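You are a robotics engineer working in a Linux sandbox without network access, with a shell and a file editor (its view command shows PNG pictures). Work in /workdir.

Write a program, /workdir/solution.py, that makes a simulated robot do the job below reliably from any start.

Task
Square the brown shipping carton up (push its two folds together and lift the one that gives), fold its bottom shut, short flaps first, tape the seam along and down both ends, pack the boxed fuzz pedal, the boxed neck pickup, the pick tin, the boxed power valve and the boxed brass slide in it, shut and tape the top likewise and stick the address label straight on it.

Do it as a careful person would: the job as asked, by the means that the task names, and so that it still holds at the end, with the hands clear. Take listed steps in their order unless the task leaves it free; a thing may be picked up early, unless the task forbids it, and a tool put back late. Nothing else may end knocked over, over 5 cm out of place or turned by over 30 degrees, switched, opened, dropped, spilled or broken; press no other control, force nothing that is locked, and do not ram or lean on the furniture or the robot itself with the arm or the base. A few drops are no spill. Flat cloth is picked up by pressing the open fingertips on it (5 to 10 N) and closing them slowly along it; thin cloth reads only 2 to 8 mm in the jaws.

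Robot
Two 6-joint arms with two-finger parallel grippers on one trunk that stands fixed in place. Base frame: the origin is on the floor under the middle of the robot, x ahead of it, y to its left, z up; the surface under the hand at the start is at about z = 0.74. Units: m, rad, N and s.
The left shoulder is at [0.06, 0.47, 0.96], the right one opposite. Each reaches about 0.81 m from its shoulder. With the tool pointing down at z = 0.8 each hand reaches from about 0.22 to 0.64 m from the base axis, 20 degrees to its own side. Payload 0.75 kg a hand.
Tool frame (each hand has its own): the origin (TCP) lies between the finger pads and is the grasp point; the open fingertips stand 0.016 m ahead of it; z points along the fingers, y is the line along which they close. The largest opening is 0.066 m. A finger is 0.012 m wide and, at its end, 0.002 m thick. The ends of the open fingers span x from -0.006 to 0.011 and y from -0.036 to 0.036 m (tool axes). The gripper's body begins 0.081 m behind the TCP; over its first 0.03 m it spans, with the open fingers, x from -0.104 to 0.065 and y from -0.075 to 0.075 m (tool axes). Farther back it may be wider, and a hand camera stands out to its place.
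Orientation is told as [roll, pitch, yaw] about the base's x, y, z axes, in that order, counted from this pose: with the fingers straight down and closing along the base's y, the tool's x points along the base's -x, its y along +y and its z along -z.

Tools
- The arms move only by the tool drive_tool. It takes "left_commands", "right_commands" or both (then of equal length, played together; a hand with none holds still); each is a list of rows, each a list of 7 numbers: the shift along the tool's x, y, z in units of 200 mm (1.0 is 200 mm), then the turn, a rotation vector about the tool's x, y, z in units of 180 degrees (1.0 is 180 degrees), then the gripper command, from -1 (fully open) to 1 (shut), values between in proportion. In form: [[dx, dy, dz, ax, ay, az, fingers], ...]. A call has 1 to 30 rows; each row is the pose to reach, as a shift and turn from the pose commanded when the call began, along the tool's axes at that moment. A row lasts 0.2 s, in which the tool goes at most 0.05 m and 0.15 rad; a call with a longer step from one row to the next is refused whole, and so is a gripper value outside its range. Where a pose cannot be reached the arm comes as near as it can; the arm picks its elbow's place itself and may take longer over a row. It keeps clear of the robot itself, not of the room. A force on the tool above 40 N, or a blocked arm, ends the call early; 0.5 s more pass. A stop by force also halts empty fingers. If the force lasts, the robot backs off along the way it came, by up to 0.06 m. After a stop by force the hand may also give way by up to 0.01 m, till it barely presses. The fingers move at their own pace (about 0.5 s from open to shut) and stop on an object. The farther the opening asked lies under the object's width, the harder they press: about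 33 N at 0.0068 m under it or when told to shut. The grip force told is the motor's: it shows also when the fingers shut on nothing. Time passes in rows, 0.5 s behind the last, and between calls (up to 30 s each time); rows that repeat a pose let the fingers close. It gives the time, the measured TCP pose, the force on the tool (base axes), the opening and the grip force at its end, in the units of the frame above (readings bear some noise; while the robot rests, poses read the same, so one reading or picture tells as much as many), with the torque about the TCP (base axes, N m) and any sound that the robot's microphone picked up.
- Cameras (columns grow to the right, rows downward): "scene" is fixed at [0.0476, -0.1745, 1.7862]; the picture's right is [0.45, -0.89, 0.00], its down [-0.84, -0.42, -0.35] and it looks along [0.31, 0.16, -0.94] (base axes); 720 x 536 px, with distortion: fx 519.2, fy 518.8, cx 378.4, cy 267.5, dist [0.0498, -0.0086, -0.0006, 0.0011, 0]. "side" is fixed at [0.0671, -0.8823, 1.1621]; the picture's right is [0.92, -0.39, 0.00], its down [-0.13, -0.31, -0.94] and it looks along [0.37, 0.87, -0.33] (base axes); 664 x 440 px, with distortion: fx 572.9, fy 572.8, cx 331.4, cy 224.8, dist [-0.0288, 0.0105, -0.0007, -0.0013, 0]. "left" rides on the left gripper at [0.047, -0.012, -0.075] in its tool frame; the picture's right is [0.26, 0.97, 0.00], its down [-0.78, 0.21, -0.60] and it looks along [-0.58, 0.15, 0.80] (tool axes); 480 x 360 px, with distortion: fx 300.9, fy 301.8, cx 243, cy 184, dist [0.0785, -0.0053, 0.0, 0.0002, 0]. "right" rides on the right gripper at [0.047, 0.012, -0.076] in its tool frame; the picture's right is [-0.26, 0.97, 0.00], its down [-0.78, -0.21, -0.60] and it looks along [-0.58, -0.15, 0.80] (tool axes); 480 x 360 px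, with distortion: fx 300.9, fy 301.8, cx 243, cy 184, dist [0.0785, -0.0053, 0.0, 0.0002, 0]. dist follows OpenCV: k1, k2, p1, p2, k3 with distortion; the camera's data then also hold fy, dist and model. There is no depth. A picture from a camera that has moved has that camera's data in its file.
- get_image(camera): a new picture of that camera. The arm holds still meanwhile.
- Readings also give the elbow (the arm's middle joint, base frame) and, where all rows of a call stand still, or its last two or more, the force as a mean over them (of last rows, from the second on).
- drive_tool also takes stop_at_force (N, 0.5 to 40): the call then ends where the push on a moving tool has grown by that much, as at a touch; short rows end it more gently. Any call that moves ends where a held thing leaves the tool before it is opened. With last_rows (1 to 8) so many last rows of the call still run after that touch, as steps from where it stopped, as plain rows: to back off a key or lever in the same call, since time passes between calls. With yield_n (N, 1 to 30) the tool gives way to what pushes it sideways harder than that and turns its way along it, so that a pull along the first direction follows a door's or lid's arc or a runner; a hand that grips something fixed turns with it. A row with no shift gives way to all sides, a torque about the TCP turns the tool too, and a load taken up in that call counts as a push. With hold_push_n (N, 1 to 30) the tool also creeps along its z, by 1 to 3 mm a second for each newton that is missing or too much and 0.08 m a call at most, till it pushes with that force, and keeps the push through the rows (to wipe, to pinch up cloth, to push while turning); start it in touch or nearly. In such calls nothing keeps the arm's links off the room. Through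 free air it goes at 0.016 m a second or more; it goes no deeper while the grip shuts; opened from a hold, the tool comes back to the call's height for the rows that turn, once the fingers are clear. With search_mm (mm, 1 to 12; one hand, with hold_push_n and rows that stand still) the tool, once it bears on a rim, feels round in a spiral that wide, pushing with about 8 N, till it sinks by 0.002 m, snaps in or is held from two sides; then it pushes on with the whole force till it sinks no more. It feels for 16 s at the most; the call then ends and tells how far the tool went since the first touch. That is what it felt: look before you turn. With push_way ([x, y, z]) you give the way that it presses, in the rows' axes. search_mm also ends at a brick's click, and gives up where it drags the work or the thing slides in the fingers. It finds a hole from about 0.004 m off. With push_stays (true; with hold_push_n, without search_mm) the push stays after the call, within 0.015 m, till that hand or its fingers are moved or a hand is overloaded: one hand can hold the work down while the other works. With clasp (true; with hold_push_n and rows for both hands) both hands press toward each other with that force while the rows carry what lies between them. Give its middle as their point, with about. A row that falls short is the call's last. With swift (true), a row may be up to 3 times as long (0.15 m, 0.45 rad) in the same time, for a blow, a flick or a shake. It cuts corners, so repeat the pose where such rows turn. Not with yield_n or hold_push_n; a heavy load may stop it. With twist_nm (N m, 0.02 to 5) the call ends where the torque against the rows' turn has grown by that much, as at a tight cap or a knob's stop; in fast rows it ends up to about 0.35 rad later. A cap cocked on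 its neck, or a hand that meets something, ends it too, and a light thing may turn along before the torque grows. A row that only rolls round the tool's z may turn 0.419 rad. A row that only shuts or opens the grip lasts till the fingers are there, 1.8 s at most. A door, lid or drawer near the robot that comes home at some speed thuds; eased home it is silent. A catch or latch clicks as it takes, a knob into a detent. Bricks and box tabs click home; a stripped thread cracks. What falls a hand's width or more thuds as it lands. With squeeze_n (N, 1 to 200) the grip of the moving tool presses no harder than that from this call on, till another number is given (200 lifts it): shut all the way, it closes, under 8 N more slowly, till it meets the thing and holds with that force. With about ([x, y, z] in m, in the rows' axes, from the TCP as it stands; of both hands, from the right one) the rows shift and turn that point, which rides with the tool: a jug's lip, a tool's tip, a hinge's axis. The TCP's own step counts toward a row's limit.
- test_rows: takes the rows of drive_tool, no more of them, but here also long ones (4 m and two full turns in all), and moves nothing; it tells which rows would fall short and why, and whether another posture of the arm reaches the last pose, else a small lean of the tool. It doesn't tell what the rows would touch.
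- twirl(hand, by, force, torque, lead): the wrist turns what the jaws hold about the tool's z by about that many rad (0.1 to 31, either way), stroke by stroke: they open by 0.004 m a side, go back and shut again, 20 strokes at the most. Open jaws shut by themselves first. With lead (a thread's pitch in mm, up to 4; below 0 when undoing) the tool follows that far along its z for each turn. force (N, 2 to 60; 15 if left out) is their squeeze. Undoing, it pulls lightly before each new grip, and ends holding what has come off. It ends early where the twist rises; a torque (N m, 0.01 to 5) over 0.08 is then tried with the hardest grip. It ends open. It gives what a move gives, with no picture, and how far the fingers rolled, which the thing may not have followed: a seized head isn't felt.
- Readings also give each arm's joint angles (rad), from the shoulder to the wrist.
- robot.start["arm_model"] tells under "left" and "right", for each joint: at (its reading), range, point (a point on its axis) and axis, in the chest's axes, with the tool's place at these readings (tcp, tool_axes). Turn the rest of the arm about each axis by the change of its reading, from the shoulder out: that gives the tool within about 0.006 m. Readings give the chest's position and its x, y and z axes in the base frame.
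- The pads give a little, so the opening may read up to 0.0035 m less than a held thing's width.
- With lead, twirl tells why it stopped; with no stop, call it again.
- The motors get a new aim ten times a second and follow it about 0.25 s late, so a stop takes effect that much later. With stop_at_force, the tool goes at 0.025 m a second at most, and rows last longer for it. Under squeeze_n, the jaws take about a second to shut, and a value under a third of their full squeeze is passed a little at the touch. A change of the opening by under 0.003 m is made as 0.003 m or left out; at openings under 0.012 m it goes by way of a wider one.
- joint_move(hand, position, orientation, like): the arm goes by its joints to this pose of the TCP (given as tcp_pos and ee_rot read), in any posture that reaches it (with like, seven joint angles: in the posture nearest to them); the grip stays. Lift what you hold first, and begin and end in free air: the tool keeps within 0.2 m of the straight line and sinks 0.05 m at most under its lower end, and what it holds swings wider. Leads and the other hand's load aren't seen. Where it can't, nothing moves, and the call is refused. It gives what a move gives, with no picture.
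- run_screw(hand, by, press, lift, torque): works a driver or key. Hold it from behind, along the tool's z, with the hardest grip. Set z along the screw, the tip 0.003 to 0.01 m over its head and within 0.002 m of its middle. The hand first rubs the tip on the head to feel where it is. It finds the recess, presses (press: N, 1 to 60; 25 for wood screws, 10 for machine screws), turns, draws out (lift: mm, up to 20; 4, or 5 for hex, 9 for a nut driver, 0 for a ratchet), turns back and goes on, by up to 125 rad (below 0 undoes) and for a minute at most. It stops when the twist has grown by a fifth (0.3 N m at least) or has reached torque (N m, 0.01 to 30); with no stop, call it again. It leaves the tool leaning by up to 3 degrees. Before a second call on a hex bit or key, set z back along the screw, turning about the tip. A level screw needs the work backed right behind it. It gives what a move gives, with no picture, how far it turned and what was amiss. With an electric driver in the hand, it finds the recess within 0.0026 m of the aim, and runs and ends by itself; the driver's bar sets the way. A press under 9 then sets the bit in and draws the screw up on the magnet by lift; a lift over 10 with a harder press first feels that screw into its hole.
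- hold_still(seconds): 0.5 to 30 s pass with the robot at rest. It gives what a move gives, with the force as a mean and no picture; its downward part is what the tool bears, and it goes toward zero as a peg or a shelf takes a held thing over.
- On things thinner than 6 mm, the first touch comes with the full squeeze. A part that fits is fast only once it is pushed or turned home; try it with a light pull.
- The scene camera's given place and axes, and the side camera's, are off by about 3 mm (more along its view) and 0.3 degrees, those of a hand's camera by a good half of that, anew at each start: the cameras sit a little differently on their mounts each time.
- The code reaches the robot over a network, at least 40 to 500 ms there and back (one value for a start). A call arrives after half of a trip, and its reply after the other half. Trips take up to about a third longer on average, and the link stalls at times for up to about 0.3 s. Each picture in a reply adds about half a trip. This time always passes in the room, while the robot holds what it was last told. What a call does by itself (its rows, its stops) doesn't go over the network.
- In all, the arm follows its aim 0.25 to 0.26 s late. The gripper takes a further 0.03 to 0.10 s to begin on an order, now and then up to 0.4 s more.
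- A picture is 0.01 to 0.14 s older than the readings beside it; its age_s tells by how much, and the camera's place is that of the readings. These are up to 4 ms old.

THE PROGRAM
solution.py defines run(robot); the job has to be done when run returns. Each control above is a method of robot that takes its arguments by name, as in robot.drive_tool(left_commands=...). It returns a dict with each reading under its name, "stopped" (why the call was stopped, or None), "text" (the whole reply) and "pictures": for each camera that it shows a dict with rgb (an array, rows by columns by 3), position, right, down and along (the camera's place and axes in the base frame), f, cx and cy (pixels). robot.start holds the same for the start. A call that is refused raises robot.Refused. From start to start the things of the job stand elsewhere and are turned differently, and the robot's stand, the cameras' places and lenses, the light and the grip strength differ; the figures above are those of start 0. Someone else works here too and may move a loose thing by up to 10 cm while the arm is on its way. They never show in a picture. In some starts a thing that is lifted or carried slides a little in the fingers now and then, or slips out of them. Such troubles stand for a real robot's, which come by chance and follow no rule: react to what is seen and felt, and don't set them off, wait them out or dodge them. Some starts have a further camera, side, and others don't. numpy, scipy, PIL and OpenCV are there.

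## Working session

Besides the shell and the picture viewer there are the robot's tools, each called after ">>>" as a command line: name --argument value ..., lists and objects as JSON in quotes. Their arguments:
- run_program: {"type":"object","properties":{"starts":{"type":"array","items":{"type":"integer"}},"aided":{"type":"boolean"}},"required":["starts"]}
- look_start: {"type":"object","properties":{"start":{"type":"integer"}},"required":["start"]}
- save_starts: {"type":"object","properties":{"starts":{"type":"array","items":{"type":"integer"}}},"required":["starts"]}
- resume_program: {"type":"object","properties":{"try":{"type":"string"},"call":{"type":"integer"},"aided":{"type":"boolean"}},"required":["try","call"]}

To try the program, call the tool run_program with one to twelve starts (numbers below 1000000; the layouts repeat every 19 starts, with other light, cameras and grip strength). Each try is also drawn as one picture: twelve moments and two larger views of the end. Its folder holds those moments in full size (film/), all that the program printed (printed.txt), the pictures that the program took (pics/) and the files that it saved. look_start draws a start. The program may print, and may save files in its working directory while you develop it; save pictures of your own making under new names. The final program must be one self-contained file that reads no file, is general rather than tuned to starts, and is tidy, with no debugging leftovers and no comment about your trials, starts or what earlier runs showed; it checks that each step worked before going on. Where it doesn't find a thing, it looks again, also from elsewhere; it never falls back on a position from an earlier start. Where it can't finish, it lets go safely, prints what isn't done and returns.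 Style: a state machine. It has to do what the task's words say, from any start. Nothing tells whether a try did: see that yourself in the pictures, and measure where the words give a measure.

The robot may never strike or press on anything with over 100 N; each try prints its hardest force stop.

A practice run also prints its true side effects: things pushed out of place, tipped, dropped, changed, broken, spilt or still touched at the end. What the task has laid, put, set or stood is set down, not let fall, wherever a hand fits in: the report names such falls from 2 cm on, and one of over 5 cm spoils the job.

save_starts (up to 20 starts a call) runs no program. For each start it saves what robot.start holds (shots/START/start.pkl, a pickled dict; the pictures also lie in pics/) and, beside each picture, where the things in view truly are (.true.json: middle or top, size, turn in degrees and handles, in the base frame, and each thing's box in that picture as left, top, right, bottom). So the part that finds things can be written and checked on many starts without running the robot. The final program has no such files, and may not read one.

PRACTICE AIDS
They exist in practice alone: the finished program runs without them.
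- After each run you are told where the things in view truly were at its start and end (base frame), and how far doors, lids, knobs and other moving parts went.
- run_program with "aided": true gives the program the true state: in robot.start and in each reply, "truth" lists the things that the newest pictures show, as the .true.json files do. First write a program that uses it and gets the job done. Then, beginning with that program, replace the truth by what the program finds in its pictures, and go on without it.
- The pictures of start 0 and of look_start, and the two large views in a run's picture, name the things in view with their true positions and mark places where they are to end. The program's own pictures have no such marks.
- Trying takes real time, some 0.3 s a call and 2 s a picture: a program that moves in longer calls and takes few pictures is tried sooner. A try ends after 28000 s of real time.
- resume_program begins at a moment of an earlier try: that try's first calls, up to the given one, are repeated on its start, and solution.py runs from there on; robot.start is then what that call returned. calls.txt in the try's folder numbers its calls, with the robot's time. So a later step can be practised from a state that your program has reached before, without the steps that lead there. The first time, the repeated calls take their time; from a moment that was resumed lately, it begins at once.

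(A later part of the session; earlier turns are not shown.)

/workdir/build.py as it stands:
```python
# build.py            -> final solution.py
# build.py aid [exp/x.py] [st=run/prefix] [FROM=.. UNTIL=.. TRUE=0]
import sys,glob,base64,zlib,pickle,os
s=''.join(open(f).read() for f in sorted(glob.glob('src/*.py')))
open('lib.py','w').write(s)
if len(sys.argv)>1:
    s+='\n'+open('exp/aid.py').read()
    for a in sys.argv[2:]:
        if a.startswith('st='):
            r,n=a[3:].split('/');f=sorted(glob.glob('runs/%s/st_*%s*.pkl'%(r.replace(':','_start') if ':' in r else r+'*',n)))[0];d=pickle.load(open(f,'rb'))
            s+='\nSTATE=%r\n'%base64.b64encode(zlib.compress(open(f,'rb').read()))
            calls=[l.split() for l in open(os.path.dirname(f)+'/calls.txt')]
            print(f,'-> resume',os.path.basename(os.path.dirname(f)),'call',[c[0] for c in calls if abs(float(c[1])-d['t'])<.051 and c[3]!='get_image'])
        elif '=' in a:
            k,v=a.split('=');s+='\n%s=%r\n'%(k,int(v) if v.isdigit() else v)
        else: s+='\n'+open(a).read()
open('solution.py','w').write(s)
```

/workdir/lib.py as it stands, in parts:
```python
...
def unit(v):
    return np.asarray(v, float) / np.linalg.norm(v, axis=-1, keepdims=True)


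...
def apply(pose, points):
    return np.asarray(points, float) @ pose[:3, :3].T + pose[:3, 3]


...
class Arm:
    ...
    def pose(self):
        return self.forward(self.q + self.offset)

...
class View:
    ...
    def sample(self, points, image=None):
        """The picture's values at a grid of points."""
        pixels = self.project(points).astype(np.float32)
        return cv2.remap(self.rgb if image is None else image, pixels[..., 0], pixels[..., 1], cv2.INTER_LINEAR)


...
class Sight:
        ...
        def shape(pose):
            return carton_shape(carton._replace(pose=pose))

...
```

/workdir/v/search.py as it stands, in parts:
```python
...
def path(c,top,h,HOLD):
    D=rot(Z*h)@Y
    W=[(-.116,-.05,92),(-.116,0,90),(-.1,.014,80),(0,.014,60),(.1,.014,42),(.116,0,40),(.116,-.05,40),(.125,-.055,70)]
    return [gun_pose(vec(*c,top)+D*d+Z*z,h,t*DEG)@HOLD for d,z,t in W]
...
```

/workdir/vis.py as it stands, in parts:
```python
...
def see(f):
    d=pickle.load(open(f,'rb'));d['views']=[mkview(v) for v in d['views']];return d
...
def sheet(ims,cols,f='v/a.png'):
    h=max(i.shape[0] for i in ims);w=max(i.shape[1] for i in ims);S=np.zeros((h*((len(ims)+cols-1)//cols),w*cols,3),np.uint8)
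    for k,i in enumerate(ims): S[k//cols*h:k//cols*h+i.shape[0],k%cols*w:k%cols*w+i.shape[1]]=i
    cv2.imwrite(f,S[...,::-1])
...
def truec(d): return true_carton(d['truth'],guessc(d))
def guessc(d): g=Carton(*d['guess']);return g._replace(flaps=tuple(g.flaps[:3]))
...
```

```bash
cd /workdir; python3 build.py; awk 'length>120' solution.py | wc -l; ls runs/099_start39 | head -80; ls runs/099_start39/film runs/099_start39/pics | head -30; cat exp/aid.py; cat tp.py tl.sh
```

```text
15
calls.txt
film
film.png
log.txt
pics
printed.txt
see_00422_carton.pkl
see_00478_check_unmoved.pkl
see_00587_carton.pkl
see_00642_check_unmoved.pkl
see_00737_carton.pkl
see_00803_check_unmoved.pkl
see_01200_carton.pkl
see_01296_check_unmoved.pkl
see_01554_carton.pkl
see_01614_check_unmoved.pkl
see_02122_carton.pkl
see_02194_check_unmoved.pkl
see_02359_carton.pkl
see_02422_check_unmoved.pkl
see_02556_gun.pkl
see_02794_roller.pkl
see_03041_roller.pkl
see_03748_carton.pkl
see_03831_check_unmoved.pkl
see_03978_carton.pkl
see_04101_check_unmoved.pkl
see_04326_carton.pkl
see_04476_check_unmoved.pkl
see_04622_carton.pkl
see_04669_good.pkl
see_04705_good_close_by.pkl
see_04827_check_unmoved.pkl
see_04959_carton.pkl
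see_05007_good.pkl
see_05050_good_close_by.pkl
see_05196_check_unmoved.pkl
see_05375_carton.pkl
see_05425_good.pkl
see_05443_good.pkl
see_05465_good.pkl
see_05489_good_close_by.pkl
see_05624_check_unmoved.pkl
see_05780_carton.pkl
see_05831_good.pkl
see_05876_good_close_by.pkl
see_06035_check_unmoved.pkl
see_06188_carton.pkl
see_06235_good.pkl
see_06261_good_close_by.pkl
see_06406_check_unmoved.pkl
see_06559_carton.pkl
see_06622_check_unmoved.pkl
see_07151_carton.pkl
see_07220_check_unmoved.pkl
see_07377_carton.pkl
see_07441_check_unmoved.pkl
see_07575_gun.pkl
see_07829_roller.pkl
see_08032_roller.pkl
see_08767_carton.pkl
see_08816_label.pkl
see_08858_label.pkl
see_09015_carton.pkl
see_09119_check_unmoved.pkl
see_09140_held_label.pkl
see_09539_carton.pkl
solution.py
st_00000_survey.pkl
st_00422_centre.pkl
st_00587_centre.pkl
st_00737_square.pkl
st_01200_stand_up.pkl
st_01554_fold.pkl
st_02122_turn_to_tape.pkl
st_02359_tape.pkl
st_03486_return_gun.pkl
st_03748_turn_back.pkl
st_03978_lay_down.pkl
st_04326_spread.pkl
runs/099_start39/film:
00_0s.png
01_64s.png
02_128s.png
03_212s.png
04_355s.png
05_433s.png
06_563s.png
07_662s.png
08_744s.png
09_841s.png
10_912s.png
11_955s.png

runs/099_start39/pics:
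000_left.json
000_left.png
000_right.json
000_right.png
000_scene.json
000_scene.png
000_side.json
000_side.png
002_scene.json
002_scene.png
004_left.json
004_left.png
005_right.json
005_right.png
007_left.json

import pickle,base64,zlib,traceback,os
STATE=None;FROM=None;UNTIL=None;MISHAPS=6;VERB=0
np.set_printoptions(precision=3,suppress=True,linewidth=200)
LOG=open('log.txt','w');NAMES=dict(pickup='boxed neck pickup',slide='boxed brass slide',pedal='boxed fuzz pedal',valve='boxed power valve',tin='pick tin')
def log(*a): print(*a,file=LOG);LOG.flush()
def say(*a): print(*a);log(*a)
def truth(r):
    t=r.get('truth',[]); t=t['things'] if isinstance(t,dict) else t
    return {o['name'].replace('brown shipping carton','c'):o for o in t}
def flaps(T): return ' '.join('%s=%.0f'%(k[2:].replace(' flap','').replace(' bottom','B').replace(' top','T').replace(' wall','W'),o['now']) for k,o in sorted(T.items()) if 'now' in o and abs(o['now'])>.6)
class Spy:
    def __init__(s,r): s.r=r;s.n=0;s.T={};s.start=r.start;s.Refused=r.Refused;s.t=r.start['time_s']
    def get_image(s,camera):
        s.n+=1;r=s.r.get_image(camera=camera);s.T.update(truth(r));s.last=truth(r);return r
    def __getattr__(s,k):
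        def f(**kw):
            r=getattr(s.r,k)(**kw);s.n+=1;s.t=r.get('time_s',s.t)
            if 'left_tcp_pos' in r:
                fr=[x for x in traceback.extract_stack() if x.name not in('f','play','line','both','swing','settle','fingers','move','roll','lower','press','hover','call')][-1]
                s.job.body.left.read(r);s.job.body.right.read(r)
                log('%3d %6.1f %s:%d'%(s.n,s.t,fr.name,fr.lineno),*['| %s%s e%s F%s g%.4f'%(a[0],m.tip,((m.tip-apply(m.aim,Z*TIP))*1e3).round().astype(int),m.force.round().astype(int),m.opening) for a,m in s.job.body.arms.items() if a+'_commands' in kw],r.get('heard',''),r['stopped'] or '')
                if VERB=='roller':
                    f=[x for x,_ in traceback.walk_stack(None) if x.f_code.co_name=='roll']
                    if f and 'right_commands' in kw: L=f[0].f_locals;log('   R',(np.array(L['places'][-1][:2])*1e3).round(),'f%.1f'%norm(L['push']),((L['roller']-ROLLER)[:2]*1e3).round(),'miss',(s.job.right.miss@s.job.carton.pose[:3,:3]*1e3).round()[1:],rollerat(s.job),'g%.1f'%(s.job.right.opening*1e3),r.get('heard',''))
                elif VERB and fr.name in VERB.split() and not any(x.name in('settle','swing') for x in traceback.extract_stack()):
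                    s.T={}
                    for c in s.cams: s.get_image(c)
                    c=s.T.get('c',{});log('      #%d'%s.n,flaps(s.T),'|',c.get('centre'),c.get('yaw'),c.get('tilt'))
            return r
        return f
def peek(job,tag='',cams=('scene','side')):
    R=job.body.robot;R.T={}
    for c in cams:
        if c!='side' or 'side' in job.cams: R.get_image(c)
    c=R.T.get('c',{});say('  @',R.n,tag,flaps(R.T),'|',c.get('centre'),c.get('yaw'),c.get('tilt'));return R.T
def body_of(T):
    if 'c' in T: return T['c']
    o=T['c inside'];y=o['yaw']*DEG;p=np.array(o.get('top') or o['centre']);return dict(centre=list(p+.043*vec(-np.sin(y),np.cos(y),0)),yaw=o['yaw'])
def near_yaw(yaw,guess): return yaw_of(guess)+wrap(yaw-yaw_of(guess),np.pi)
def rack_of(T):
    w=[o['now'] for k,o in T.items() if k in('c left wall','c right wall')];return w[0]*DEG if w else np.pi/2
def true_carton(T,guess):
    c=body_of(T);r=rack_of(T);z=c['centre'][2];tilt=c.get('tilt',0);lying=tilt<45 or tilt>135
    now=lambda n,e,d=0: T.get('c %s %s flap'%(n,e),{}).get('now',d)
    stance=('side' if max(now(n,'bottom') for n in('front','back','left','right'))>60 or (guess.stance in('side','bottom') and guess.flaps[0]>60) or guess.stance=='side' else 'tube') if lying else 'bottom' if z>.83 else 'top'
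    if 'c left wall' not in T and 'c right wall' not in T: r=np.pi-T['c back wall']['now']*DEG if 'c back wall' in T else guess.rack*DEG
    F=flat_frame(*c['centre'][:2],LEVELS[stance],near_yaw((c['yaw']+90)*DEG,guess.pose))
    if lying: return Carton(stance,F@frame((0,-.072*np.cos(r),0)),r/DEG)
    up=stance=='top';F=F@frame(.072*vec(np.sin(r)*(-1 if up else 1),-np.cos(r),0))
    return Carton(stance,F,180-r/DEG if up else r/DEG,tuple(now(n,stance,d) for n,d in zip((('back','front') if up else('front','back'))+('left',),guess.flaps)))
# ---- real Sight, logged
_sure=sure;_locate=locate;QS=[]
def sure(name,least,*founds):
    if founds: QS.append('%.2f'%best_of(founds).quality)
    return _sure(name,least,*founds)
def locate(*a,**k):
    r=_locate(*a,**k);LQ.append('%.2f'%r.quality);return r
LQ=[]
def perr(T,F,per=2*np.pi): m=inv(T)@F;return np.r_[(F[:3,3]-T[:3,3])*1e3,wrap(yaw_of(m),per)/DEG].round().astype(int)
def tpose(T,name,turn=0,top=False):
    o=T.get(name);return None if o is None else flat_frame(*o['centre'][:2],o['foot_top_z'][1] if top else o['centre'][2],(o['yaw']+turn)*DEG)
def logged(kind,f):
    def g(s,*a):
        R=s.body.robot;QS.clear();LQ.clear();n=R.n;out=None
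        if kind not in('station','tape_on','label_on'): R.T={}
        try: out=r=f(s,*a);return r
        except Trouble as e: out=e;raise
        finally:
            T=R.T;note=''
            if R.n>n and s.eyes: pickle.dump(dict(kind=kind,views=[vars(e.view) for e in s.eyes],truth=T,guess=[tuple(x) if isinstance(x,tuple) else x for x in a],q={k:(m.q+m.offset,m.opening) for k,m in s.body.arms.items()},bench=s.bench),open('see_%05d_%s.pkl'%(R.t*10,kind),'wb'))
            try:
                if isinstance(out,Trouble): note='!! '+str(out)
                elif kind=='carton':
                    note='%s %s %d r%d %s'%(out.stance,out.pose[:2,3],round(yaw_of(out.pose)/DEG),round(out.rack),np.round(out.flaps).astype(int))
                    c=true_carton(T,out);e=np.r_[perr(c.pose,out.pose)[[0,1,3]],round(out.rack-c.rack),np.round(np.subtract(out.flaps,c.flaps))[:2]].astype(int)
                    if c.stance!=out.stance or (abs(e)>(7,7,2,3,6,6)).any(): note+=' ERR %s %s'%(c.stance,e)
                elif kind=='station': note='%s %s'%(out[0][:2,3],out[1][:2,3])
                elif kind=='gun': note='%s %.0f'%(out[:3,3],yaw_of(out)/DEG);note+=' e%s'%perr(tpose(T,'red tape gun'),out)
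                elif kind.startswith('good') and kind!='good_inside': note='%s %s%s'%(a[0],out.pose[:3,3],'' if out.size==GOODS[a[0]] else ' SIDE');note+=' e%s'%perr(tpose(T,NAMES[a[0]],top=True),out.pose,np.pi)
                elif kind in('label','held_label'): note='%s %.0f'%(out[:3,3],yaw_of(out)/DEG);note+=' e%s'%perr(tpose(T,'address label',90),out)
                elif kind=='roller': note='%.0f'%(out*1e3)
                else: note=str(out)
            except Exception: pass
            log('  *'+kind,note,'q',*(QS or LQ))
    return g
class LogSight(Sight): pass
for k in 'station carton check_unmoved tape_on gun roller good good_close_by good_inside label held_label label_on'.split(): setattr(LogSight,k,logged(k,getattr(Sight,k)))
TrueSight=LogSight
def dump(job,state):
    b=job.body;R=b.robot
    d=dict(job={k:(tuple(v) if isinstance(v,Carton) else v) for k,v in vars(job).items() if k not in('body','left','right','sight','load')},load={k:v.__name__ for k,v in job.load.items()},body={k:v for k,v in vars(b).items() if k not in('left','right','arms','robot')},arms={s:vars(a) for s,a in b.arms.items()},bench=getattr(job.sight,'bench',None),state=state,t=R.t)
    if not os.environ.get('DRY'): pickle.dump(d,open('st_%05d_%s.pkl'%(round(R.t*10),state),'wb'))
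def load(R):
    d=pickle.loads(zlib.decompress(base64.b64decode(STATE)));job=Job.__new__(Job);b=job.body=Body.__new__(Body);vars(b).update(d['body']);b.robot=R;b.arms={}
    for s in SIDES:
        a=Arm.__new__(Arm);vars(a).update(d['arms'][s]);b.arms[s]=a;setattr(b,s,a);setattr(job,s,a)
    vars(job).update({k:Carton(*v) if k in('carton','expected') and v else v for k,v in d['job'].items()});job.sight=Sight(b);job.sight.bench=d['bench'];job.load={k:getattr(job,v) for k,v in d['load'].items()};b.take(R.start);return job,d['state']
def run(robot):
    global Sight
    Sight=TrueSight
    R=Spy(robot)
    if STATE: job,name=load(R)
    else: job,name=Job(R),'survey';job.cams=list(robot.start['pictures'])
    state=getattr(job,FROM or name);first=True;visits=collections.Counter();R.job=job;R.cams=[c for c in('scene','side') if c in job.cams]
    while state:
        name=state.__name__
        if name!='inspect': dump(job,name)
        visits[name]+=1
        if visits[name]>MOST_VISITS.get(name,7) or name=='recover' and visits[name]>MISHAPS: state=job.give_up;say('TOO OFTEN',name)
        if UNTIL and not first and name in UNTIL.split(): break
        log('==',name,R.t);first=False
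        if os.environ.get('DRY'): robot.state=name;robot.job=job
        try: state=state()
        except Trouble as e:
            say('TROUBLE',str(e)[:110],[(x.name,x.lineno) for x in traceback.extract_tb(e.__traceback__)][1:3])
            if os.environ.get('DRY'): raise
            if visits['recover']<9: peek(job)
            state=job.recover
def rollerat(job):
    R=job.body.robot;R.T={};R.get_image('right')
    if 'red tape gun' not in R.T: R.get_image('scene')
    o=R.T.get('red tape gun');C=inv(job.carton.pose)
    if not o: return 'unseen'
    c=apply(C,o['centre']);h=apply(C,o['handles'][0]);d=unit((c-h)*(0,1,1));a=np.arctan2(.018,.093)
    x=rot(X*a)@d;y=np.cross(-X,x);r=c+x*ROLLER[0]+y*ROLLER[1]+X*(c-h)[0]*1.5
    return 'roller %s p%.0f'%((r*1e3).round(),np.arctan2(-x[2],-x[1])/DEG)
# tp.py see_file... : unrolled tape picture (far wall, top, near wall) from the best views
from vis import *
ims=[]
for f in sys.argv[1:]:
    d=see(f);C=truec(d);parts=[];xs=np.arange(-.06,.06,.0008)
    for n,pts in ((-Y,[(-.104,z) for z in np.arange(-.08,.002,.0008)]),(Z,[(y,.002) for y in np.arange(-.104,.104,.0008)]),(Y,[(.104,z) for z in np.arange(.002,-.08,-.0008)])):
        P=apply(C.pose,np.array([[(x,y,z) for y,z in pts] for x in xs]));c=P.mean((0,1))
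        v=max(d['views'],key=lambda v:unit(v.pose[:3,3]-c)@C.pose[:3,:3]@n)
        parts+=[v.sample(P),np.full((len(xs),2,3),255,np.uint8)]
    ims.append(np.hstack(parts))
sheet(ims,2 if len(ims)>1 else 1)
# tl.sh run:start occurrence : compact tape log in the carton's frame
python3 - "$@" <<'P'
import sys,re,glob,pickle,numpy as np
sys.path.insert(0,'.')
from lib import *
d='runs/'+sys.argv[1].replace(':','_start');n=int(sys.argv[2]);L=open(d+'/log.txt').read().split('== ')
blk=[b for b in L if b.startswith('tape ')][n-1];st=pickle.load(open(sorted(glob.glob(d+'/st_*[0-9]_tape.pkl'))[n-1],'rb'));C=inv(st['job']['carton'][1]);print(st['job']['carton'][0])
out=[];on=False
for l in blk.split('\n'):
    if '*roller' in l or '*gun' in l or 'TROUBLE' in l: out.append('\n'+re.sub(' +',' ',l)[:70]+'\n');on=on or '*roller' in l;continue
    m=re.search(r' (\w+):(\d+) .*r\[(.*?)\] e\[(.*?)\] F\[(.*?)\] g(\S+)(.*)',l)
    if m and on:
        p,e,F=(np.array(m[k].split(),float) for k in(3,4,5));p=apply(C,p)*1e3;e=C[:3,:3]@e;F=C[:3,:3]@F
        out.append('%s(%.0f %.0f %.0f|%.0f %.0f %.0f|F%.0f %.0f|%.1f)%s '%(m[2][-2:],*p,*e,*F[1:],float(m[6])*1e3,''.join(w[0].upper() for w in re.findall('rip|snap|thud',m[7]))))
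print(''.join(out))
P
```

>>> run_program --starts '[52,53]'

```text
start 52: the program ran to its end; ended at 1116 s after 626 calls; force stops 0; side effects: none; picture: runs/100_start52/film.png
truly, at the start (base frame, m): brown shipping carton middle [0.378, 0.071, 0.742], turned -67.0 degrees; boxed fuzz pedal middle [0.515, 0.357, 0.768], turned -88.0 degrees; brown shipping carton inside top [0.337, 0.053, 0.813], turned -67.0 degrees; boxed neck pickup middle [0.432, 0.362, 0.759], turned -93.0 degrees; pick tin middle [0.35, 0.372, 0.754], turned -85.0 degrees; boxed power valve middle [0.495, 0.259, 0.762], turned 1.0 degrees; boxed brass slide middle [0.365, 0.27, 0.759], turned -4.0 degrees; address label middle [0.362, -0.4, 0.815], turned -90.0 degrees; brown shipping carton front bottom flap middle [0.299, 0.037, 0.742], turned to 0.0 degrees (shut 90.0, open 0.0); brown shipping carton left bottom flap middle [0.29, 0.066, 0.748], turned to 0.0 degrees (shut 90.0, open 0.0); brown shipping carton back bottom flap middle [0.354, -0.092, 0.751], turned to 0.0 degrees (shut 90.0, open 0.0); brown shipping carton left wall middle [0.366, 0.098, 0.748], turned to 2.0 degrees (shut 90.0, open 0.0); brown shipping carton back wall middle [0.433, -0.058, 0.751], turned to 178.0 degrees (shut 90.0, open 0.0); brown shipping carton left top flap middle [0.442, 0.131, 0.748], turned to 0.0 degrees (shut 90.0, open 0.0); brown shipping carton front top flap middle [0.457, 0.105, 0.742], turned to 0.0 degrees (shut 90.0, open 0.0); brown shipping carton back top flap middle [0.513, -0.023, 0.751], turned to 0.0 degrees (shut 90.0, open 0.0)
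truly, at the end (base frame, m): brown shipping carton middle [0.41, 0.059, 0.792], turned -30.0 degrees; boxed fuzz pedal middle [0.371, 0.028, 0.77], turned -27.0 degrees; brown shipping carton inside top [0.374, -0.003, 0.748], turned -30.0 degrees; boxed neck pickup middle [0.324, -0.013, 0.762], turned -31.0 degrees; pick tin middle [0.367, 0.029, 0.805], turned -30.0 degrees; boxed power valve middle [0.324, -0.009, 0.795], turned -30.0 degrees; boxed brass slide middle [0.405, -0.052, 0.762], turned 150.0 degrees; address label middle [0.362, -0.036, 0.845], turned -120.0 degrees; brown shipping carton back top flap middle [0.362, -0.038, 0.843], turned to 90.3 degrees (shut 90.0, open 0.0); brown shipping carton front top flap middle [0.392, 0.028, 0.843], turned to 90.2 degrees (shut 90.0, open 0.0); brown shipping carton left top flap middle [0.32, 0.029, 0.839], turned to 89.9 degrees (shut 90.0, open 0.0); label feeder middle [0.4, -0.4, 0.777], turned -90.0 degrees; brown shipping carton right top flap middle [0.434, -0.039, 0.839], turned to 89.9 degrees (shut 90.0, open 0.0); red tape gun middle [0.452, -0.253, 0.769], turned 2.0 degrees; brown shipping carton back wall middle [0.344, -0.069, 0.792], turned to 92.6 degrees (shut 90.0, open 0.0); order tray middle [0.434, 0.321, 0.746], turned -90.0 degrees
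truly, parts that move: brown shipping carton front bottom flap turns from 90 (shut) to 0 (open) degrees: 0 at the start, 0 to 90.3 on the way, 90 at the end; brown shipping carton left bottom flap turns from 90 (shut) to 0 (open) degrees: 0 at the start, 0 to 103.4 on the way, 89.7 at the end; brown shipping carton back bottom flap turns from 90 (shut) to 0 (open) degrees: 0 at the start, 0 to 90.5 on the way, 90 at the end; brown shipping carton left wall turns from 90 (shut) to 0 (open) degrees: 2 at the start, 2 to 135 on the way, 87.4 at the end; brown shipping carton back wall turns from 90 (shut) to 0 (open) degrees: 178 at the start, 45 to 178 on the way, 92.6 at the end; brown shipping carton left top flap turns from 90 (shut) to 0 (open) degrees: 0 at the start, 0 to 100.2 on the way, 89.9 at the end; brown shipping carton front top flap turns from 90 (shut) to 0 (open) degrees: 0 at the start, -74.6 to 90.6 on the way, 90.2 at the end; brown shipping carton back top flap turns from 90 (shut) to 0 (open) degrees: 0 at the start, -65.3 to 90.4 on the way, 90.3 at the end
The carton is packed, taped and labelled.

start 53: the program ran to its end; ended at 1033 s after 677 calls; force stops 2, the hardest at 53 N; side effects: none; picture: runs/100_start53/film.png
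truly, at the start (base frame, m): brown shipping carton middle [0.269, 0.015, 0.742], turned -62.0 degrees; boxed fuzz pedal middle [0.415, 0.307, 0.768], turned -88.0 degrees; brown shipping carton inside top [0.23, -0.005, 0.813], turned -62.0 degrees; boxed neck pickup middle [0.332, 0.312, 0.759], turned -93.0 degrees; pick tin middle [0.25, 0.322, 0.754], turned -85.0 degrees; boxed power valve middle [0.395, 0.209, 0.762], turned 1.0 degrees; boxed brass slide middle [0.265, 0.22, 0.759], turned -4.0 degrees; address label middle [0.262, -0.45, 0.815], turned -90.0 degrees; brown shipping carton left wall middle [0.255, 0.042, 0.748], turned to 2.0 degrees (shut 90.0, open 0.0); brown shipping carton back wall middle [0.335, -0.108, 0.751], turned to 178.0 degrees (shut 90.0, open 0.0); brown shipping carton left bottom flap middle [0.182, 0.004, 0.748], turned to 0.0 degrees (shut 90.0, open 0.0); brown shipping carton left top flap middle [0.328, 0.081, 0.748], turned to 0.0 degrees (shut 90.0, open 0.0); brown shipping carton front bottom flap middle [0.193, -0.025, 0.742], turned to 0.0 degrees (shut 90.0, open 0.0); brown shipping carton front top flap middle [0.346, 0.056, 0.742], turned to 0.0 degrees (shut 90.0, open 0.0); brown shipping carton back bottom flap middle [0.258, -0.149, 0.751], turned to 0.0 degrees (shut 90.0, open 0.0); brown shipping carton back top flap middle [0.411, -0.068, 0.751], turned to 0.0 degrees (shut 90.0, open 0.0)
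truly, at the end (base frame, m): brown shipping carton middle [0.416, 0.066, 0.792], turned -28.0 degrees; boxed fuzz pedal middle [0.385, 0.038, 0.771], turned -29.0 degrees; brown shipping carton inside top [0.382, 0.003, 0.748], turned -28.0 degrees; boxed neck pickup middle [0.337, -0.006, 0.762], turned -28.0 degrees; pick tin middle [0.375, 0.038, 0.805], turned -28.0 degrees; boxed power valve middle [0.338, -0.002, 0.795], turned -29.0 degrees; boxed brass slide middle [0.418, -0.045, 0.762], turned 152.0 degrees; address label middle [0.37, -0.03, 0.845], turned -118.0 degrees; red tape gun middle [0.358, -0.297, 0.769], turned 7.0 degrees; brown shipping carton back top flap middle [0.371, -0.032, 0.843], turned to 90.3 degrees (shut 90.0, open 0.0); brown shipping carton front top flap middle [0.399, 0.035, 0.843], turned to 90.2 degrees (shut 90.0, open 0.0); brown shipping carton left top flap middle [0.327, 0.034, 0.839], turned to 89.9 degrees (shut 90.0, open 0.0); order tray middle [0.325, 0.272, 0.746], turned -89.0 degrees; brown shipping carton right top flap middle [0.442, -0.031, 0.839], turned to 89.9 degrees (shut 90.0, open 0.0); brown shipping carton back wall middle [0.354, -0.063, 0.792], turned to 92.7 degrees (shut 90.0, open 0.0); label feeder middle [0.3, -0.45, 0.777], turned -90.0 degrees
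truly, parts that move: brown shipping carton left wall turns from 90 (shut) to 0 (open) degrees: 2 at the start, 2 to 135 on the way, 87.3 at the end; brown shipping carton back wall turns from 90 (shut) to 0 (open) degrees: 178 at the start, 45 to 178 on the way, 92.7 at the end; brown shipping carton left bottom flap turns from 90 (shut) to 0 (open) degrees: 0 at the start, 0 to 99.7 on the way, 89.7 at the end; brown shipping carton left top flap turns from 90 (shut) to 0 (open) degrees: 0 at the start, 0 to 99.5 on the way, 89.9 at the end; brown shipping carton front bottom flap turns from 90 (shut) to 0 (open) degrees: 0 at the start, 0 to 90.3 on the way, 90 at the end; brown shipping carton front top flap turns from 90 (shut) to 0 (open) degrees: 0 at the start, -70 to 90.3 on the way, 90.2 at the end; brown shipping carton back bottom flap turns from 90 (shut) to 0 (open) degrees: 0 at the start, 0 to 90.3 on the way, 90 at the end; brown shipping carton back top flap turns from 90 (shut) to 0 (open) degrees: 0 at the start, -67.9 to 90.3 on the way, 90.3 at the end
tape: stopped in row 5 (right hand): the force on the tool passed its limit at 53 N (the readings are from after the stop); the commanded pose is now the measured one
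tape: stopped in row 5 (right hand): the force on the tool passed its limit at 53 N (the readings are from after the stop); the commanded pose is now the measured one
The carton is packed, taped and labelled.
```

View /workdir/runs/100_start52/film.png

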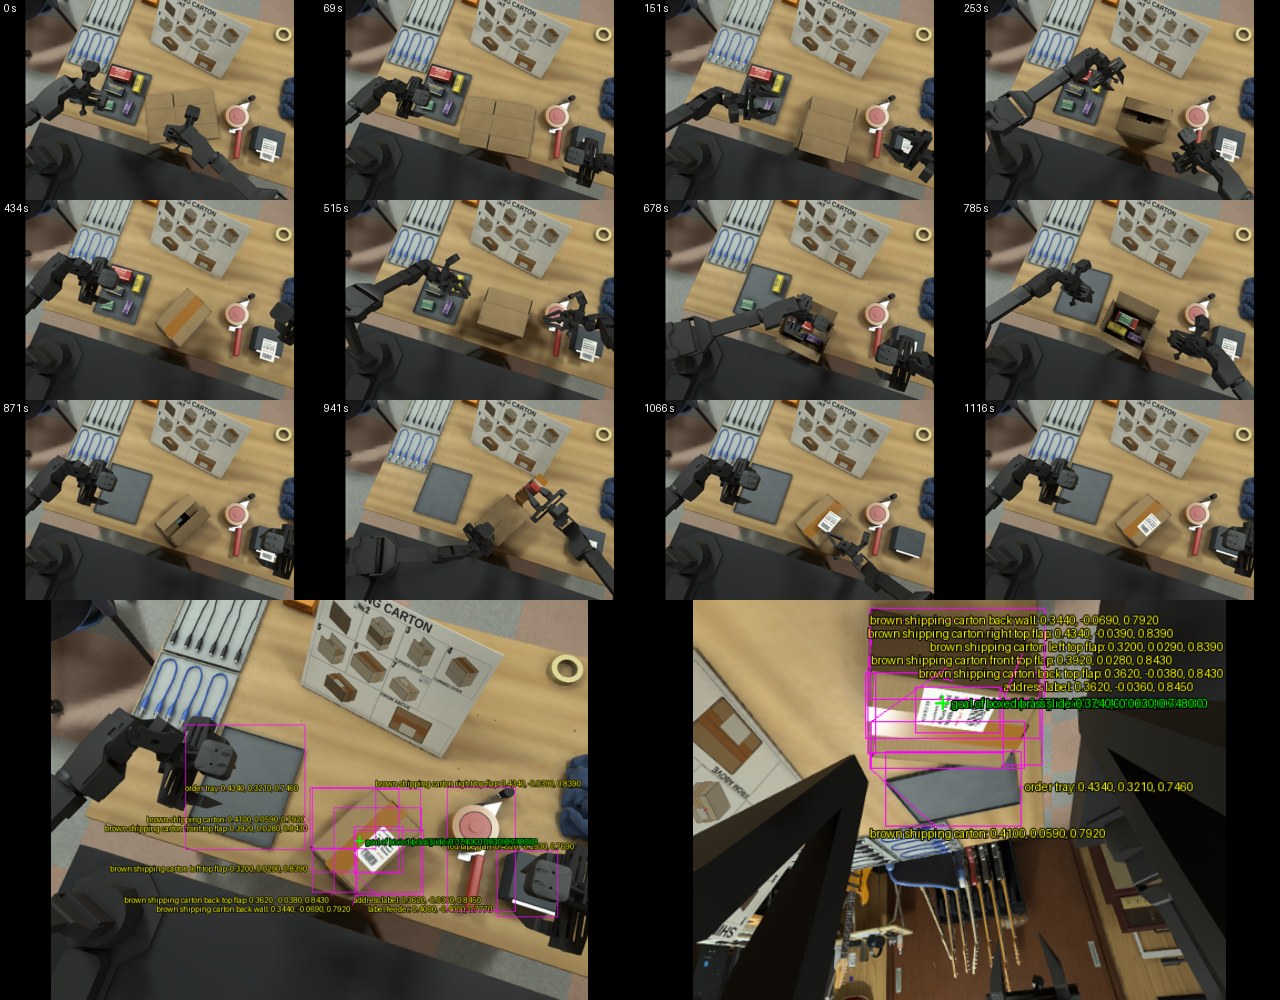

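View /workdir/runs/100_start53/film.png

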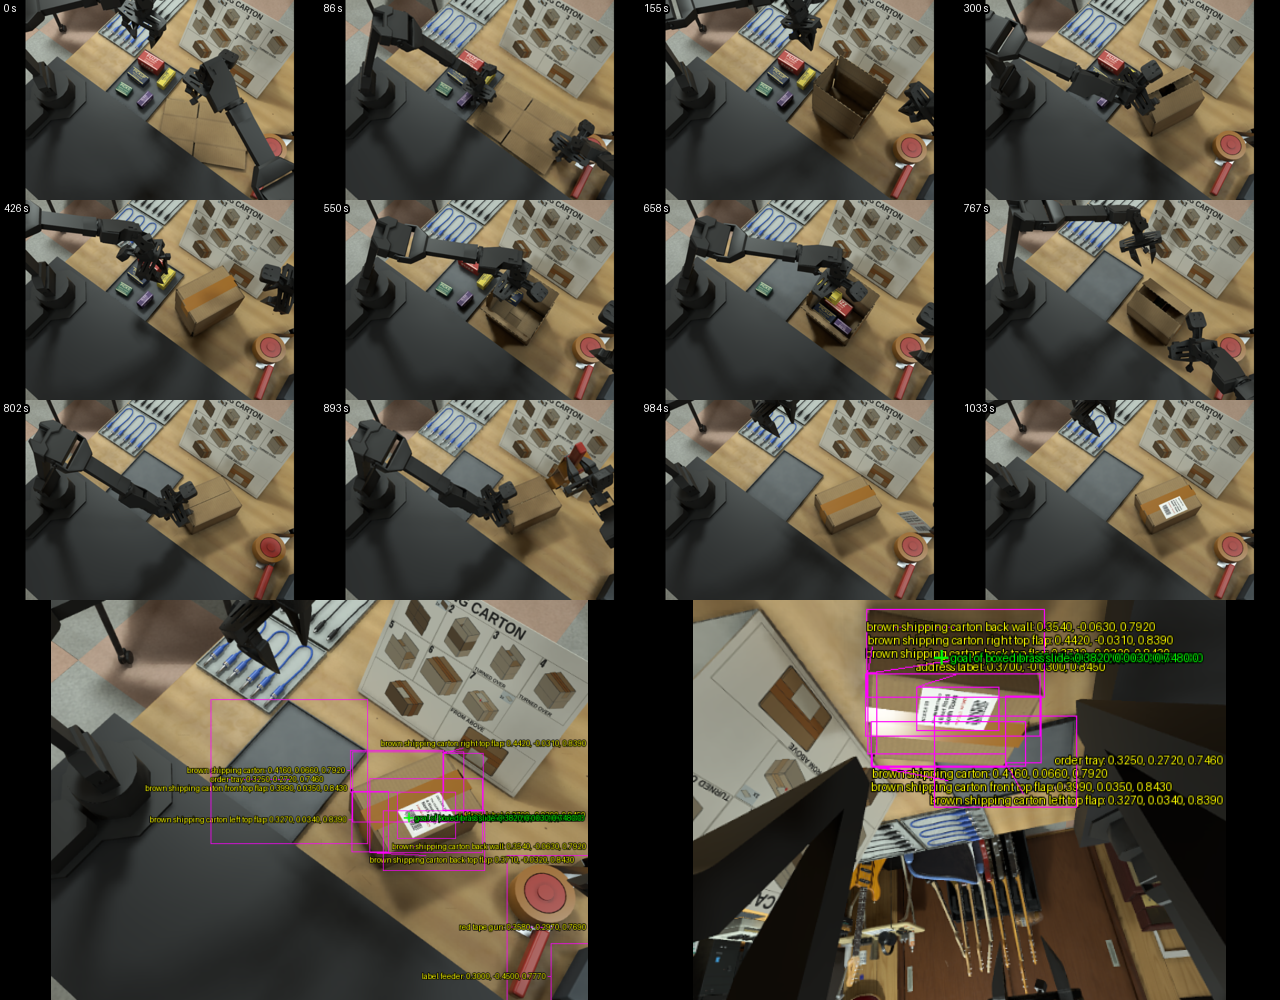

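```bash
cd /workdir; grep -n "stop" runs/100_start53/calls.txt | head; head -5 runs/100_start53/calls.txt; cat vis.py
```

```text
1 4.4 s drive_tool
2 4.5 s get_image
3 6.4 s drive_tool
4 6.5 s get_image
5 6.6 s get_image
# helpers for offline vision work
import pickle,glob,sys,os,json,time
from lib import *
import lib
np.set_printoptions(precision=3,suppress=True,linewidth=200)
def mkview(d):
    v=View.__new__(View);vars(v).update(d);return v
def see(f):
    d=pickle.load(open(f,'rb'));d['views']=[mkview(v) for v in d['views']];return d
def patch(v,c,r=.17,size=330,img=None):
    p=v.project(np.array(c));s=v.focal[0]*r/norm(v.pose[:3,3]-c);k=size/2/s
    M=np.array([[k,0,size/2-k*p[0]],[0,k,size/2-k*p[1]]]);return cv2.warpAffine(v.rgb if img is None else img,M,(size,size),flags=cv2.INTER_CUBIC),M
def sheet(ims,cols,f='v/a.png'):
    h=max(i.shape[0] for i in ims);w=max(i.shape[1] for i in ims);S=np.zeros((h*((len(ims)+cols-1)//cols),w*cols,3),np.uint8)
    for k,i in enumerate(ims): S[k//cols*h:k//cols*h+i.shape[0],k%cols*w:k%cols*w+i.shape[1]]=i
    cv2.imwrite(f,S[...,::-1])
if os.path.exists('v/a.png'): os.remove('v/a.png')
_a=open('exp/aid.py').read();exec(_a[_a.index('def body_of'):_a.index('# ---- real Sight')])
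def truec(d): return true_carton(d['truth'],guessc(d))
def guessc(d): g=Carton(*d['guess']);return g._replace(flaps=tuple(g.flaps[:3]))
def overlay(v,solids,c,r=.2,size=400,spacing=.006,shift=0,col=(0,255,255),img=None):
    im,M=patch(v,np.array(c),r,size,img);P,W=edges_of(solids,spacing);s=unhidden(P,solids,v.pose[:3,3]);p=(v.project(P[s])+shift)@M[:,:2].T+M[:,2]
    for q in p: 
        if abs(q).max()<2000: cv2.circle(im,(int(q[0]*8),int(q[1]*8)),5,col,-1,cv2.LINE_AA,3)
    return im
NAMES=dict(pickup='boxed neck pickup',slide='boxed brass slide',pedal='boxed fuzz pedal',valve='boxed power valve',tin='pick tin')
def trueg(T,n):
    o=T.get(NAMES[n]);return o and flat_frame(*o['centre'][:2],o['foot_top_z'][1],o['yaw']*DEG)
```

```bash
cd /workdir; export OMP_NUM_THREADS=1; cat > tp.py <<'E'
# tp.py RUN[:START]... : unrolled tape picture (far wall, top, near wall) after each return_gun
from vis import *
ims=[];fs=[]
for r in sys.argv[1:]:
    for dd in sorted(glob.glob('runs/'+(r.replace(':','_start') if ':' in r else r+'*'))):
        al=sorted(glob.glob(dd+'/see_*_carton.pkl'));tt=lambda f:int(os.path.basename(f).split('_')[1])
        for s in sorted(glob.glob(dd+'/st_*_return_gun.pkl')):
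            fs+=[f for f in al if tt(f)>tt(s)][:1]
for f in fs:
    d=see(f);d['guess']=d['guess'][0]
    try: C=truec(d)
    except Exception: C=guessc(d)
    parts=[];h=.0009;xs=np.arange(-.045,.045,h)
    for n,pts in ((-Y,[(-.104,z) for z in np.arange(-.07,.002,h)]),(Z,[(y,.002) for y in np.arange(-.104,.104,h)]),(Y,[(.104,z) for z in np.arange(.002,-.07,-h)])):
        P=apply(C.pose,np.array([[(x,y,z) for y,z in pts] for x in xs]));c=P.mean((0,1))
        v=max(d['views'],key=lambda v:unit(v.pose[:3,3]-c)@C.pose[:3,:3]@n)
        im=v.sample(P);im=np.clip(im*(130/max(20,im.mean())),0,255).astype(np.uint8)
        parts+=[im,np.full((len(xs),2,3),255,np.uint8)]
    im=np.ascontiguousarray(np.vstack([np.hstack(parts),np.zeros((3,sum(p.shape[1] for p in parts),3),np.uint8)]));cv2.putText(im,f.split('start')[1][:12]+C.stance,(90,12),0,.4,(255,255,255),1);ims.append(im)
sheet(ims,3)
E
python3 tp.py 099
```

```text
(no output)
```

View /workdir/v/a.png

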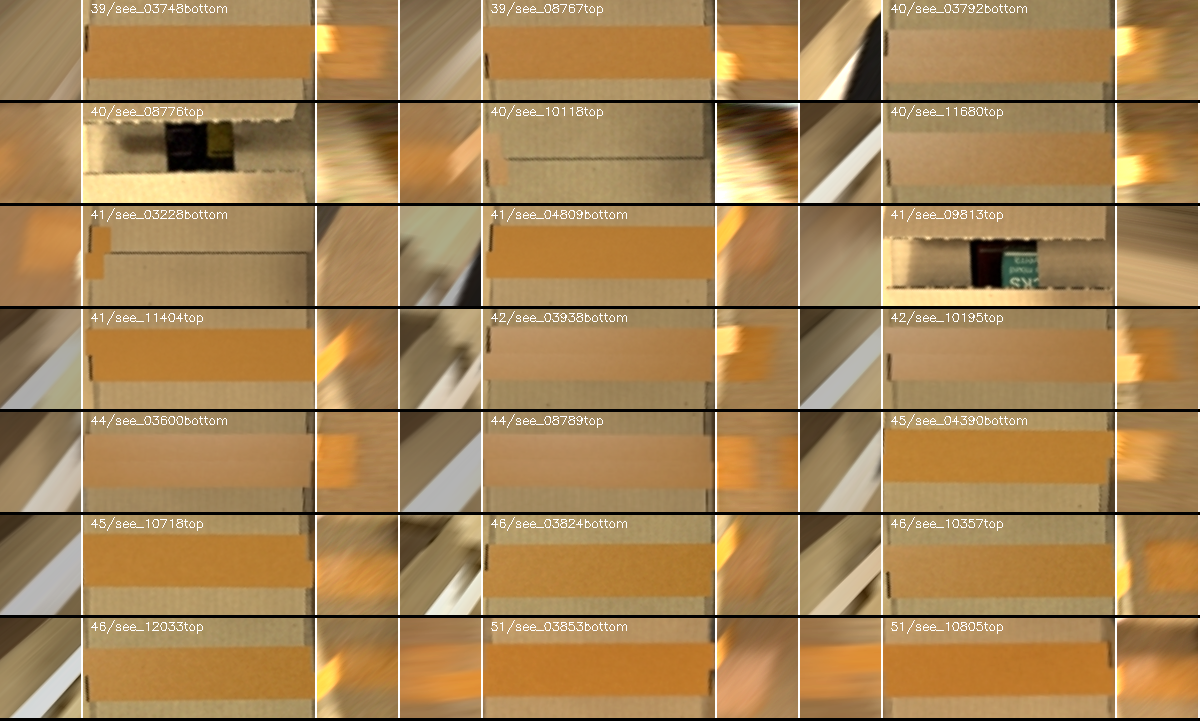

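```bash
cd /workdir; export OMP_NUM_THREADS=1; sed -e "s#/st_\*_return_gun.pkl#/st_*_turn_back.pkl#" tp.py > tp2.py; python3 tp2.py 099; cp v/a.png v/b.png; for s in 39 44 45; do echo $s; bash tl.sh 099:$s 1; done
```

```text
39
bottom

 *gun [ 0.444 -0.305 0.772] 3 q 0.53 0.53

 *roller 7 q 0.29 0.50
06(-27 -105 222|2 -2 -1|F-3 -5|21.7) 07(-29 -105 209|-0 -2 5|F-1 3|21.7) 07(-29 -105 208|-0 -2 0|F-1 -4|21.7) 08(-29 -170 222|-0 -4 0|F4 -5|21.7) 09(19 -173 147|3 0 -2|F4 -3|21.7) 09(17 -176 146|1 -3 -3|F-4 -6|21.7) 09(17 -173 149|0 -1 0|F-4 -6|21.7) 92(16 -154 150|0 -1 1|F-10 -6|22.0)R 92(15 -147 151|-0 -1 2|F-9 -7|22.6) 92(15 -140 152|-0 -2 2|F-9 -6|22.9) 92(14 -134 153|-1 -3 3|F-11 -5|23.6) 92(16 -119 170|-0 -4 0|F-11 -8|23.9)R 92(15 -115 171|-1 -5 1|F-11 -6|24.2) 92(14 -111 171|-2 -5 2|F-11 -7|24.5) 92(14 -109 172|-2 -8 2|F-10 -6|24.8) 92(13 -99 188|-3 -7 0|F-8 -8|24.8)R 12(14 -109 228|-2 1 0|F-1 -7|21.7) 71(16 -70 229|0 4 2|F-3 -4|21.7) 71(14 -76 228|-1 -2 1|F-0 -2|21.7) 71(14 -74 228|-2 -1 0|F1 -5|21.7) 71(15 -73 229|-1 0 1|F1 -4|21.7) 
 *roller 8 q 0.29 0.42
92(9 -73 215|1 0 8|F-2 8|21.7)R 92(9 -74 215|1 0 1|F0 -1|21.7) 92(10 -51 215|2 2 0|F-4 2|21.7)R 92(9 -29 215|2 3 0|F-2 0|21.7)R 92(11 -8 215|2 2 0|F-2 1|21.7)R 92(9 13 214|1 3 0|F-2 1|21.7)R 92(9 39 214|1 3 1|F-2 0|21.7)R 92(9 68 213|0 4 0|F-2 0|21.7)R 92(8 96 211|0 4 1|F-0 2|21.7)R 92(8 125 210|0 4 0|F-2 3|21.7)R 92(7 154 208|-0 3 1|F-3 2|21.7)R 24(8 269 175|0 4 -2|F-3 -4|21.7) 25(24 289 118|-1 2 -2|F-4 -3|21.7) 25(26 289 118|0 1 -1|F0 -8|21.7) 92(29 268 116|2 -2 -4|F8 -7|21.7)R 92(28 266 117|1 -0 -3|F8 -5|22.0) 92(28 261 119|2 -1 -5|F8 -6|22.3) 92(28 258 123|1 -0 -4|F9 -6|22.6) 92(29 252 113|2 -1 1|F5 -2|22.9)R 92(29 249 112|2 -1 -3|F9 -5|23.2) 92(30 246 114|1 -0 -4|F9 -7|23.6) 92(30 243 117|2 -1 -4|F7 -7|23.9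) 92(31 238 108|1 0 0|F6 0|23.9)R 28(6 226 272|-2 -1 -2|F0 -7|24.2)S 30(7 225 274|-2 -1 0|F0 -8|24.2) 
44
bottom

 *gun [ 0.35 -0.218 0.771] -3 q 0.51 0.51

 *roller 1 q 0.30 0.52
06(-23 -105 223|0 -3 -1|F-3 -3|21.8) 07(-23 -108 206|-0 -1 2|F0 2|21.8) 07(-24 -107 206|-1 -0 0|F1 -4|21.8) 08(-26 -169 218|-3 -4 -1|F4 -4|21.8) 09(23 -172 145|0 1 -2|F4 -3|21.8) 92(25 -151 145|2 5 -1|F-8 -5|22.7) 92(24 -138 147|2 3 0|F-9 -6|23.8) 92(23 -127 148|1 -0 1|F-9 -6|24.6) 92(22 -117 149|-0 -2 1|F-10 -6|25.5) 92(22 -108 153|-0 -1 -1|F-10 -8|26.6) 92(22 -101 155|-1 -4 -1|F-10 -7|27.4)R 92(22 -95 156|0 -5 0|F-10 -7|28.0) 92(21 -95 156|-0 -9 0|F-11 -7|28.3) 92(21 -82 172|-2 -8 0|F-11 -7|28.3)R 92(21 -82 172|-1 -9 0|F-10 -7|28.3) 92(20 -71 187|-2 -8 -2|F-8 -8|28.3)R 12(21 -121 224|-1 -4 -3|F-1 -8|21.6) 71(22 -78 225|0 0 -1|F-2 -4|21.6) 
 *roller 15 q 0.29 0.44
92(6 -79 218|-1 4 11|F-2 4|21.6)R 92(7 -80 218|-0 3 2|F0 -1|21.6) 92(6 -63 218|-1 -0 1|F-2 1|21.6)R 92(7 -42 217|0 0 0|F-3 1|21.6)R 92(6 -20 217|0 0 0|F-3 0|21.6)R 92(7 2 217|1 0 0|F-3 0|21.6)R 92(6 29 217|-1 2 0|F-1 0|21.6)R 92(7 57 216|0 1 0|F-2 1|21.6)R 92(5 87 215|-1 3 1|F-1 1|21.6)R 92(5 115 212|-1 3 0|F-2 3|21.6)R 92(7 143 210|0 2 0|F-2 4|21.6)R 24(5 264 176|-2 1 -2|F-2 -3|21.6) 25(25 284 120|-1 -0 -2|F-3 -4|21.6) 25(25 284 120|0 0 -2|F-0 -6|21.6) 92(29 258 113|5 -14 -5|F5 -6|23.5) 92(31 243 129|4 -13 -7|F3 -8|25.2) 92(32 231 146|3 -9 -8|F5 -8|26.6) 92(32 223 161|2 -7 -7|F6 -8|27.4)R 92(33 217 156|0 -1 -1|F7 -1|28.0)R 92(35 213 157|1 -2 -6|F6 -9|28.0) 92(35 213 158|1 -0 -5|F8 -5|28.3) 92(34 212 150|-0 3 1|F8 0|28.3)S 92(34 212 145|0 1 3|F8 1|28.3) 92(42 207 146|-0 -2 -7|F5 -5|28.6) 92(42 206 146|-0 -1 -10|F7 -10|28.8) 92(29 204 147|2 -4 -3|F9 -5|28.8) 92(28 202 148|1 0 -3|F10 -6|28.8) 92(34 203 141|-1 2 -2|F6 -1|28.8) 28(7 218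 271|0 -1 -2|F0 -7|25.5) 30(7 218 273|0 -1 -1|F0 -7|25.5) 
45
bottom

 *gun [ 0.438 -0.312 0.771] 3 q 0.54 0.55

 *roller -0 q 0.26 0.50
06(-19 -105 222|4 -3 -1|F-4 -5|22.1) 07(-22 -103 206|0 0 2|F-1 2|22.1) 08(-23 -170 216|-1 -4 -3|F4 -5|21.9) 09(25 -176 143|2 -4 -3|F4 -3|21.9) 09(24 -175 144|1 -3 -2|F-5 -6|21.9) 09(24 -172 146|1 0 0|F-5 -6|21.9) 92(24 -153 147|1 3 2|F-9 -7|22.5)R 92(24 -142 149|1 3 3|F-9 -5|23.6) 92(24 -132 150|1 0 4|F-10 -7|24.3) 92(23 -123 150|-0 -1 3|F-9 -6|24.8) 92(21 -109 167|-2 -3 0|F-10 -7|25.3)R 92(22 -104 167|-1 -5 0|F-9 -6|25.6) 92(22 -100 167|-2 -5 1|F-10 -6|26.0) 92(21 -97 168|-2 -5 1|F-10 -7|26.2) 92(22 -87 182|-1 -6 -2|F-6 -9|26.2)R 12(22 -109 223|-1 2 -2|F-0 -7|21.7) 71(23 -71 226|-0 3 2|F-4 -5|21.7) 71(20 -75 225|-3 -1 0|F4 -5|21.7) 71(22 -74 226|-1 0 1|F3 -4|21.7) 
 *roller 10 q 0.27 0.40
92(15 -72 214|3 6 9|F-0 8|21.7)R 92(14 -73 214|2 5 0|F0 -2|21.7) 92(15 -56 214|3 1 0|F-1 1|21.7)R 92(14 -35 213|1 2 0|F-3 2|21.7)R 92(15 -13 214|2 2 0|F-3 0|21.7)R 92(14 9 214|2 3 0|F-3 1|21.7)R 92(15 35 213|2 4 0|F-3 1|21.7)R 92(14 65 212|2 5 0|F-2 1|21.7)R 92(12 93 211|0 4 0|F-1 4|21.7)R 92(12 120 209|-0 3 0|F-3 2|21.7)R 92(12 149 207|-0 3 1|F-2 2|21.7)R 24(11 268 172|-1 4 -3|F-4 -4|21.7) 25(28 287 116|-2 2 -2|F-3 -4|21.7) 92(34 268 111|4 -4 -3|F8 -6|22.1) 92(35 258 114|4 -4 -4|F8 -6|23.2)R 92(36 250 124|4 -4 -6|F6 -8|24.1) 92(37 241 132|4 -4 -6|F7 -6|25.2) 92(38 236 128|3 1 -3|F6 -1|25.3) 92(37 234 127|2 2 -6|F8 -6|25.5) 92(38 232 129|2 2 -6|F8 -5|25.8) 92(38 228 128|2 1 -2|F8 0|26.2)S 92(37 227 126|1 3 -8|F8 -7|26.2)RS 92(37 223 121|0 4 2|F7 0|26.4) 92(38 223 116|1 4 2|F8 0|26.4) 92(45 213 120|1 -4 -6|F6 -8|27.4) 92(48 208 123|2 -1 -13|F8 -8|28.2) 92(51 204 128|3 0 -15|F10 -9|28.3) 92(50 202 133|2 2 -12|F10 -7|28.5) 92(33 199 136|1 2 -2|F8 -6|28.6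) 92(32 201 135|0 6 -4|F10 -6|28.6) 92(38 201 130|-2 7 -3|F8 0|28.6) 28(11 217 263|-2 4 -5|F-0 -9|26.0) 30(11 216 265|-1 3 -3|F2 -7|26.0) 
```

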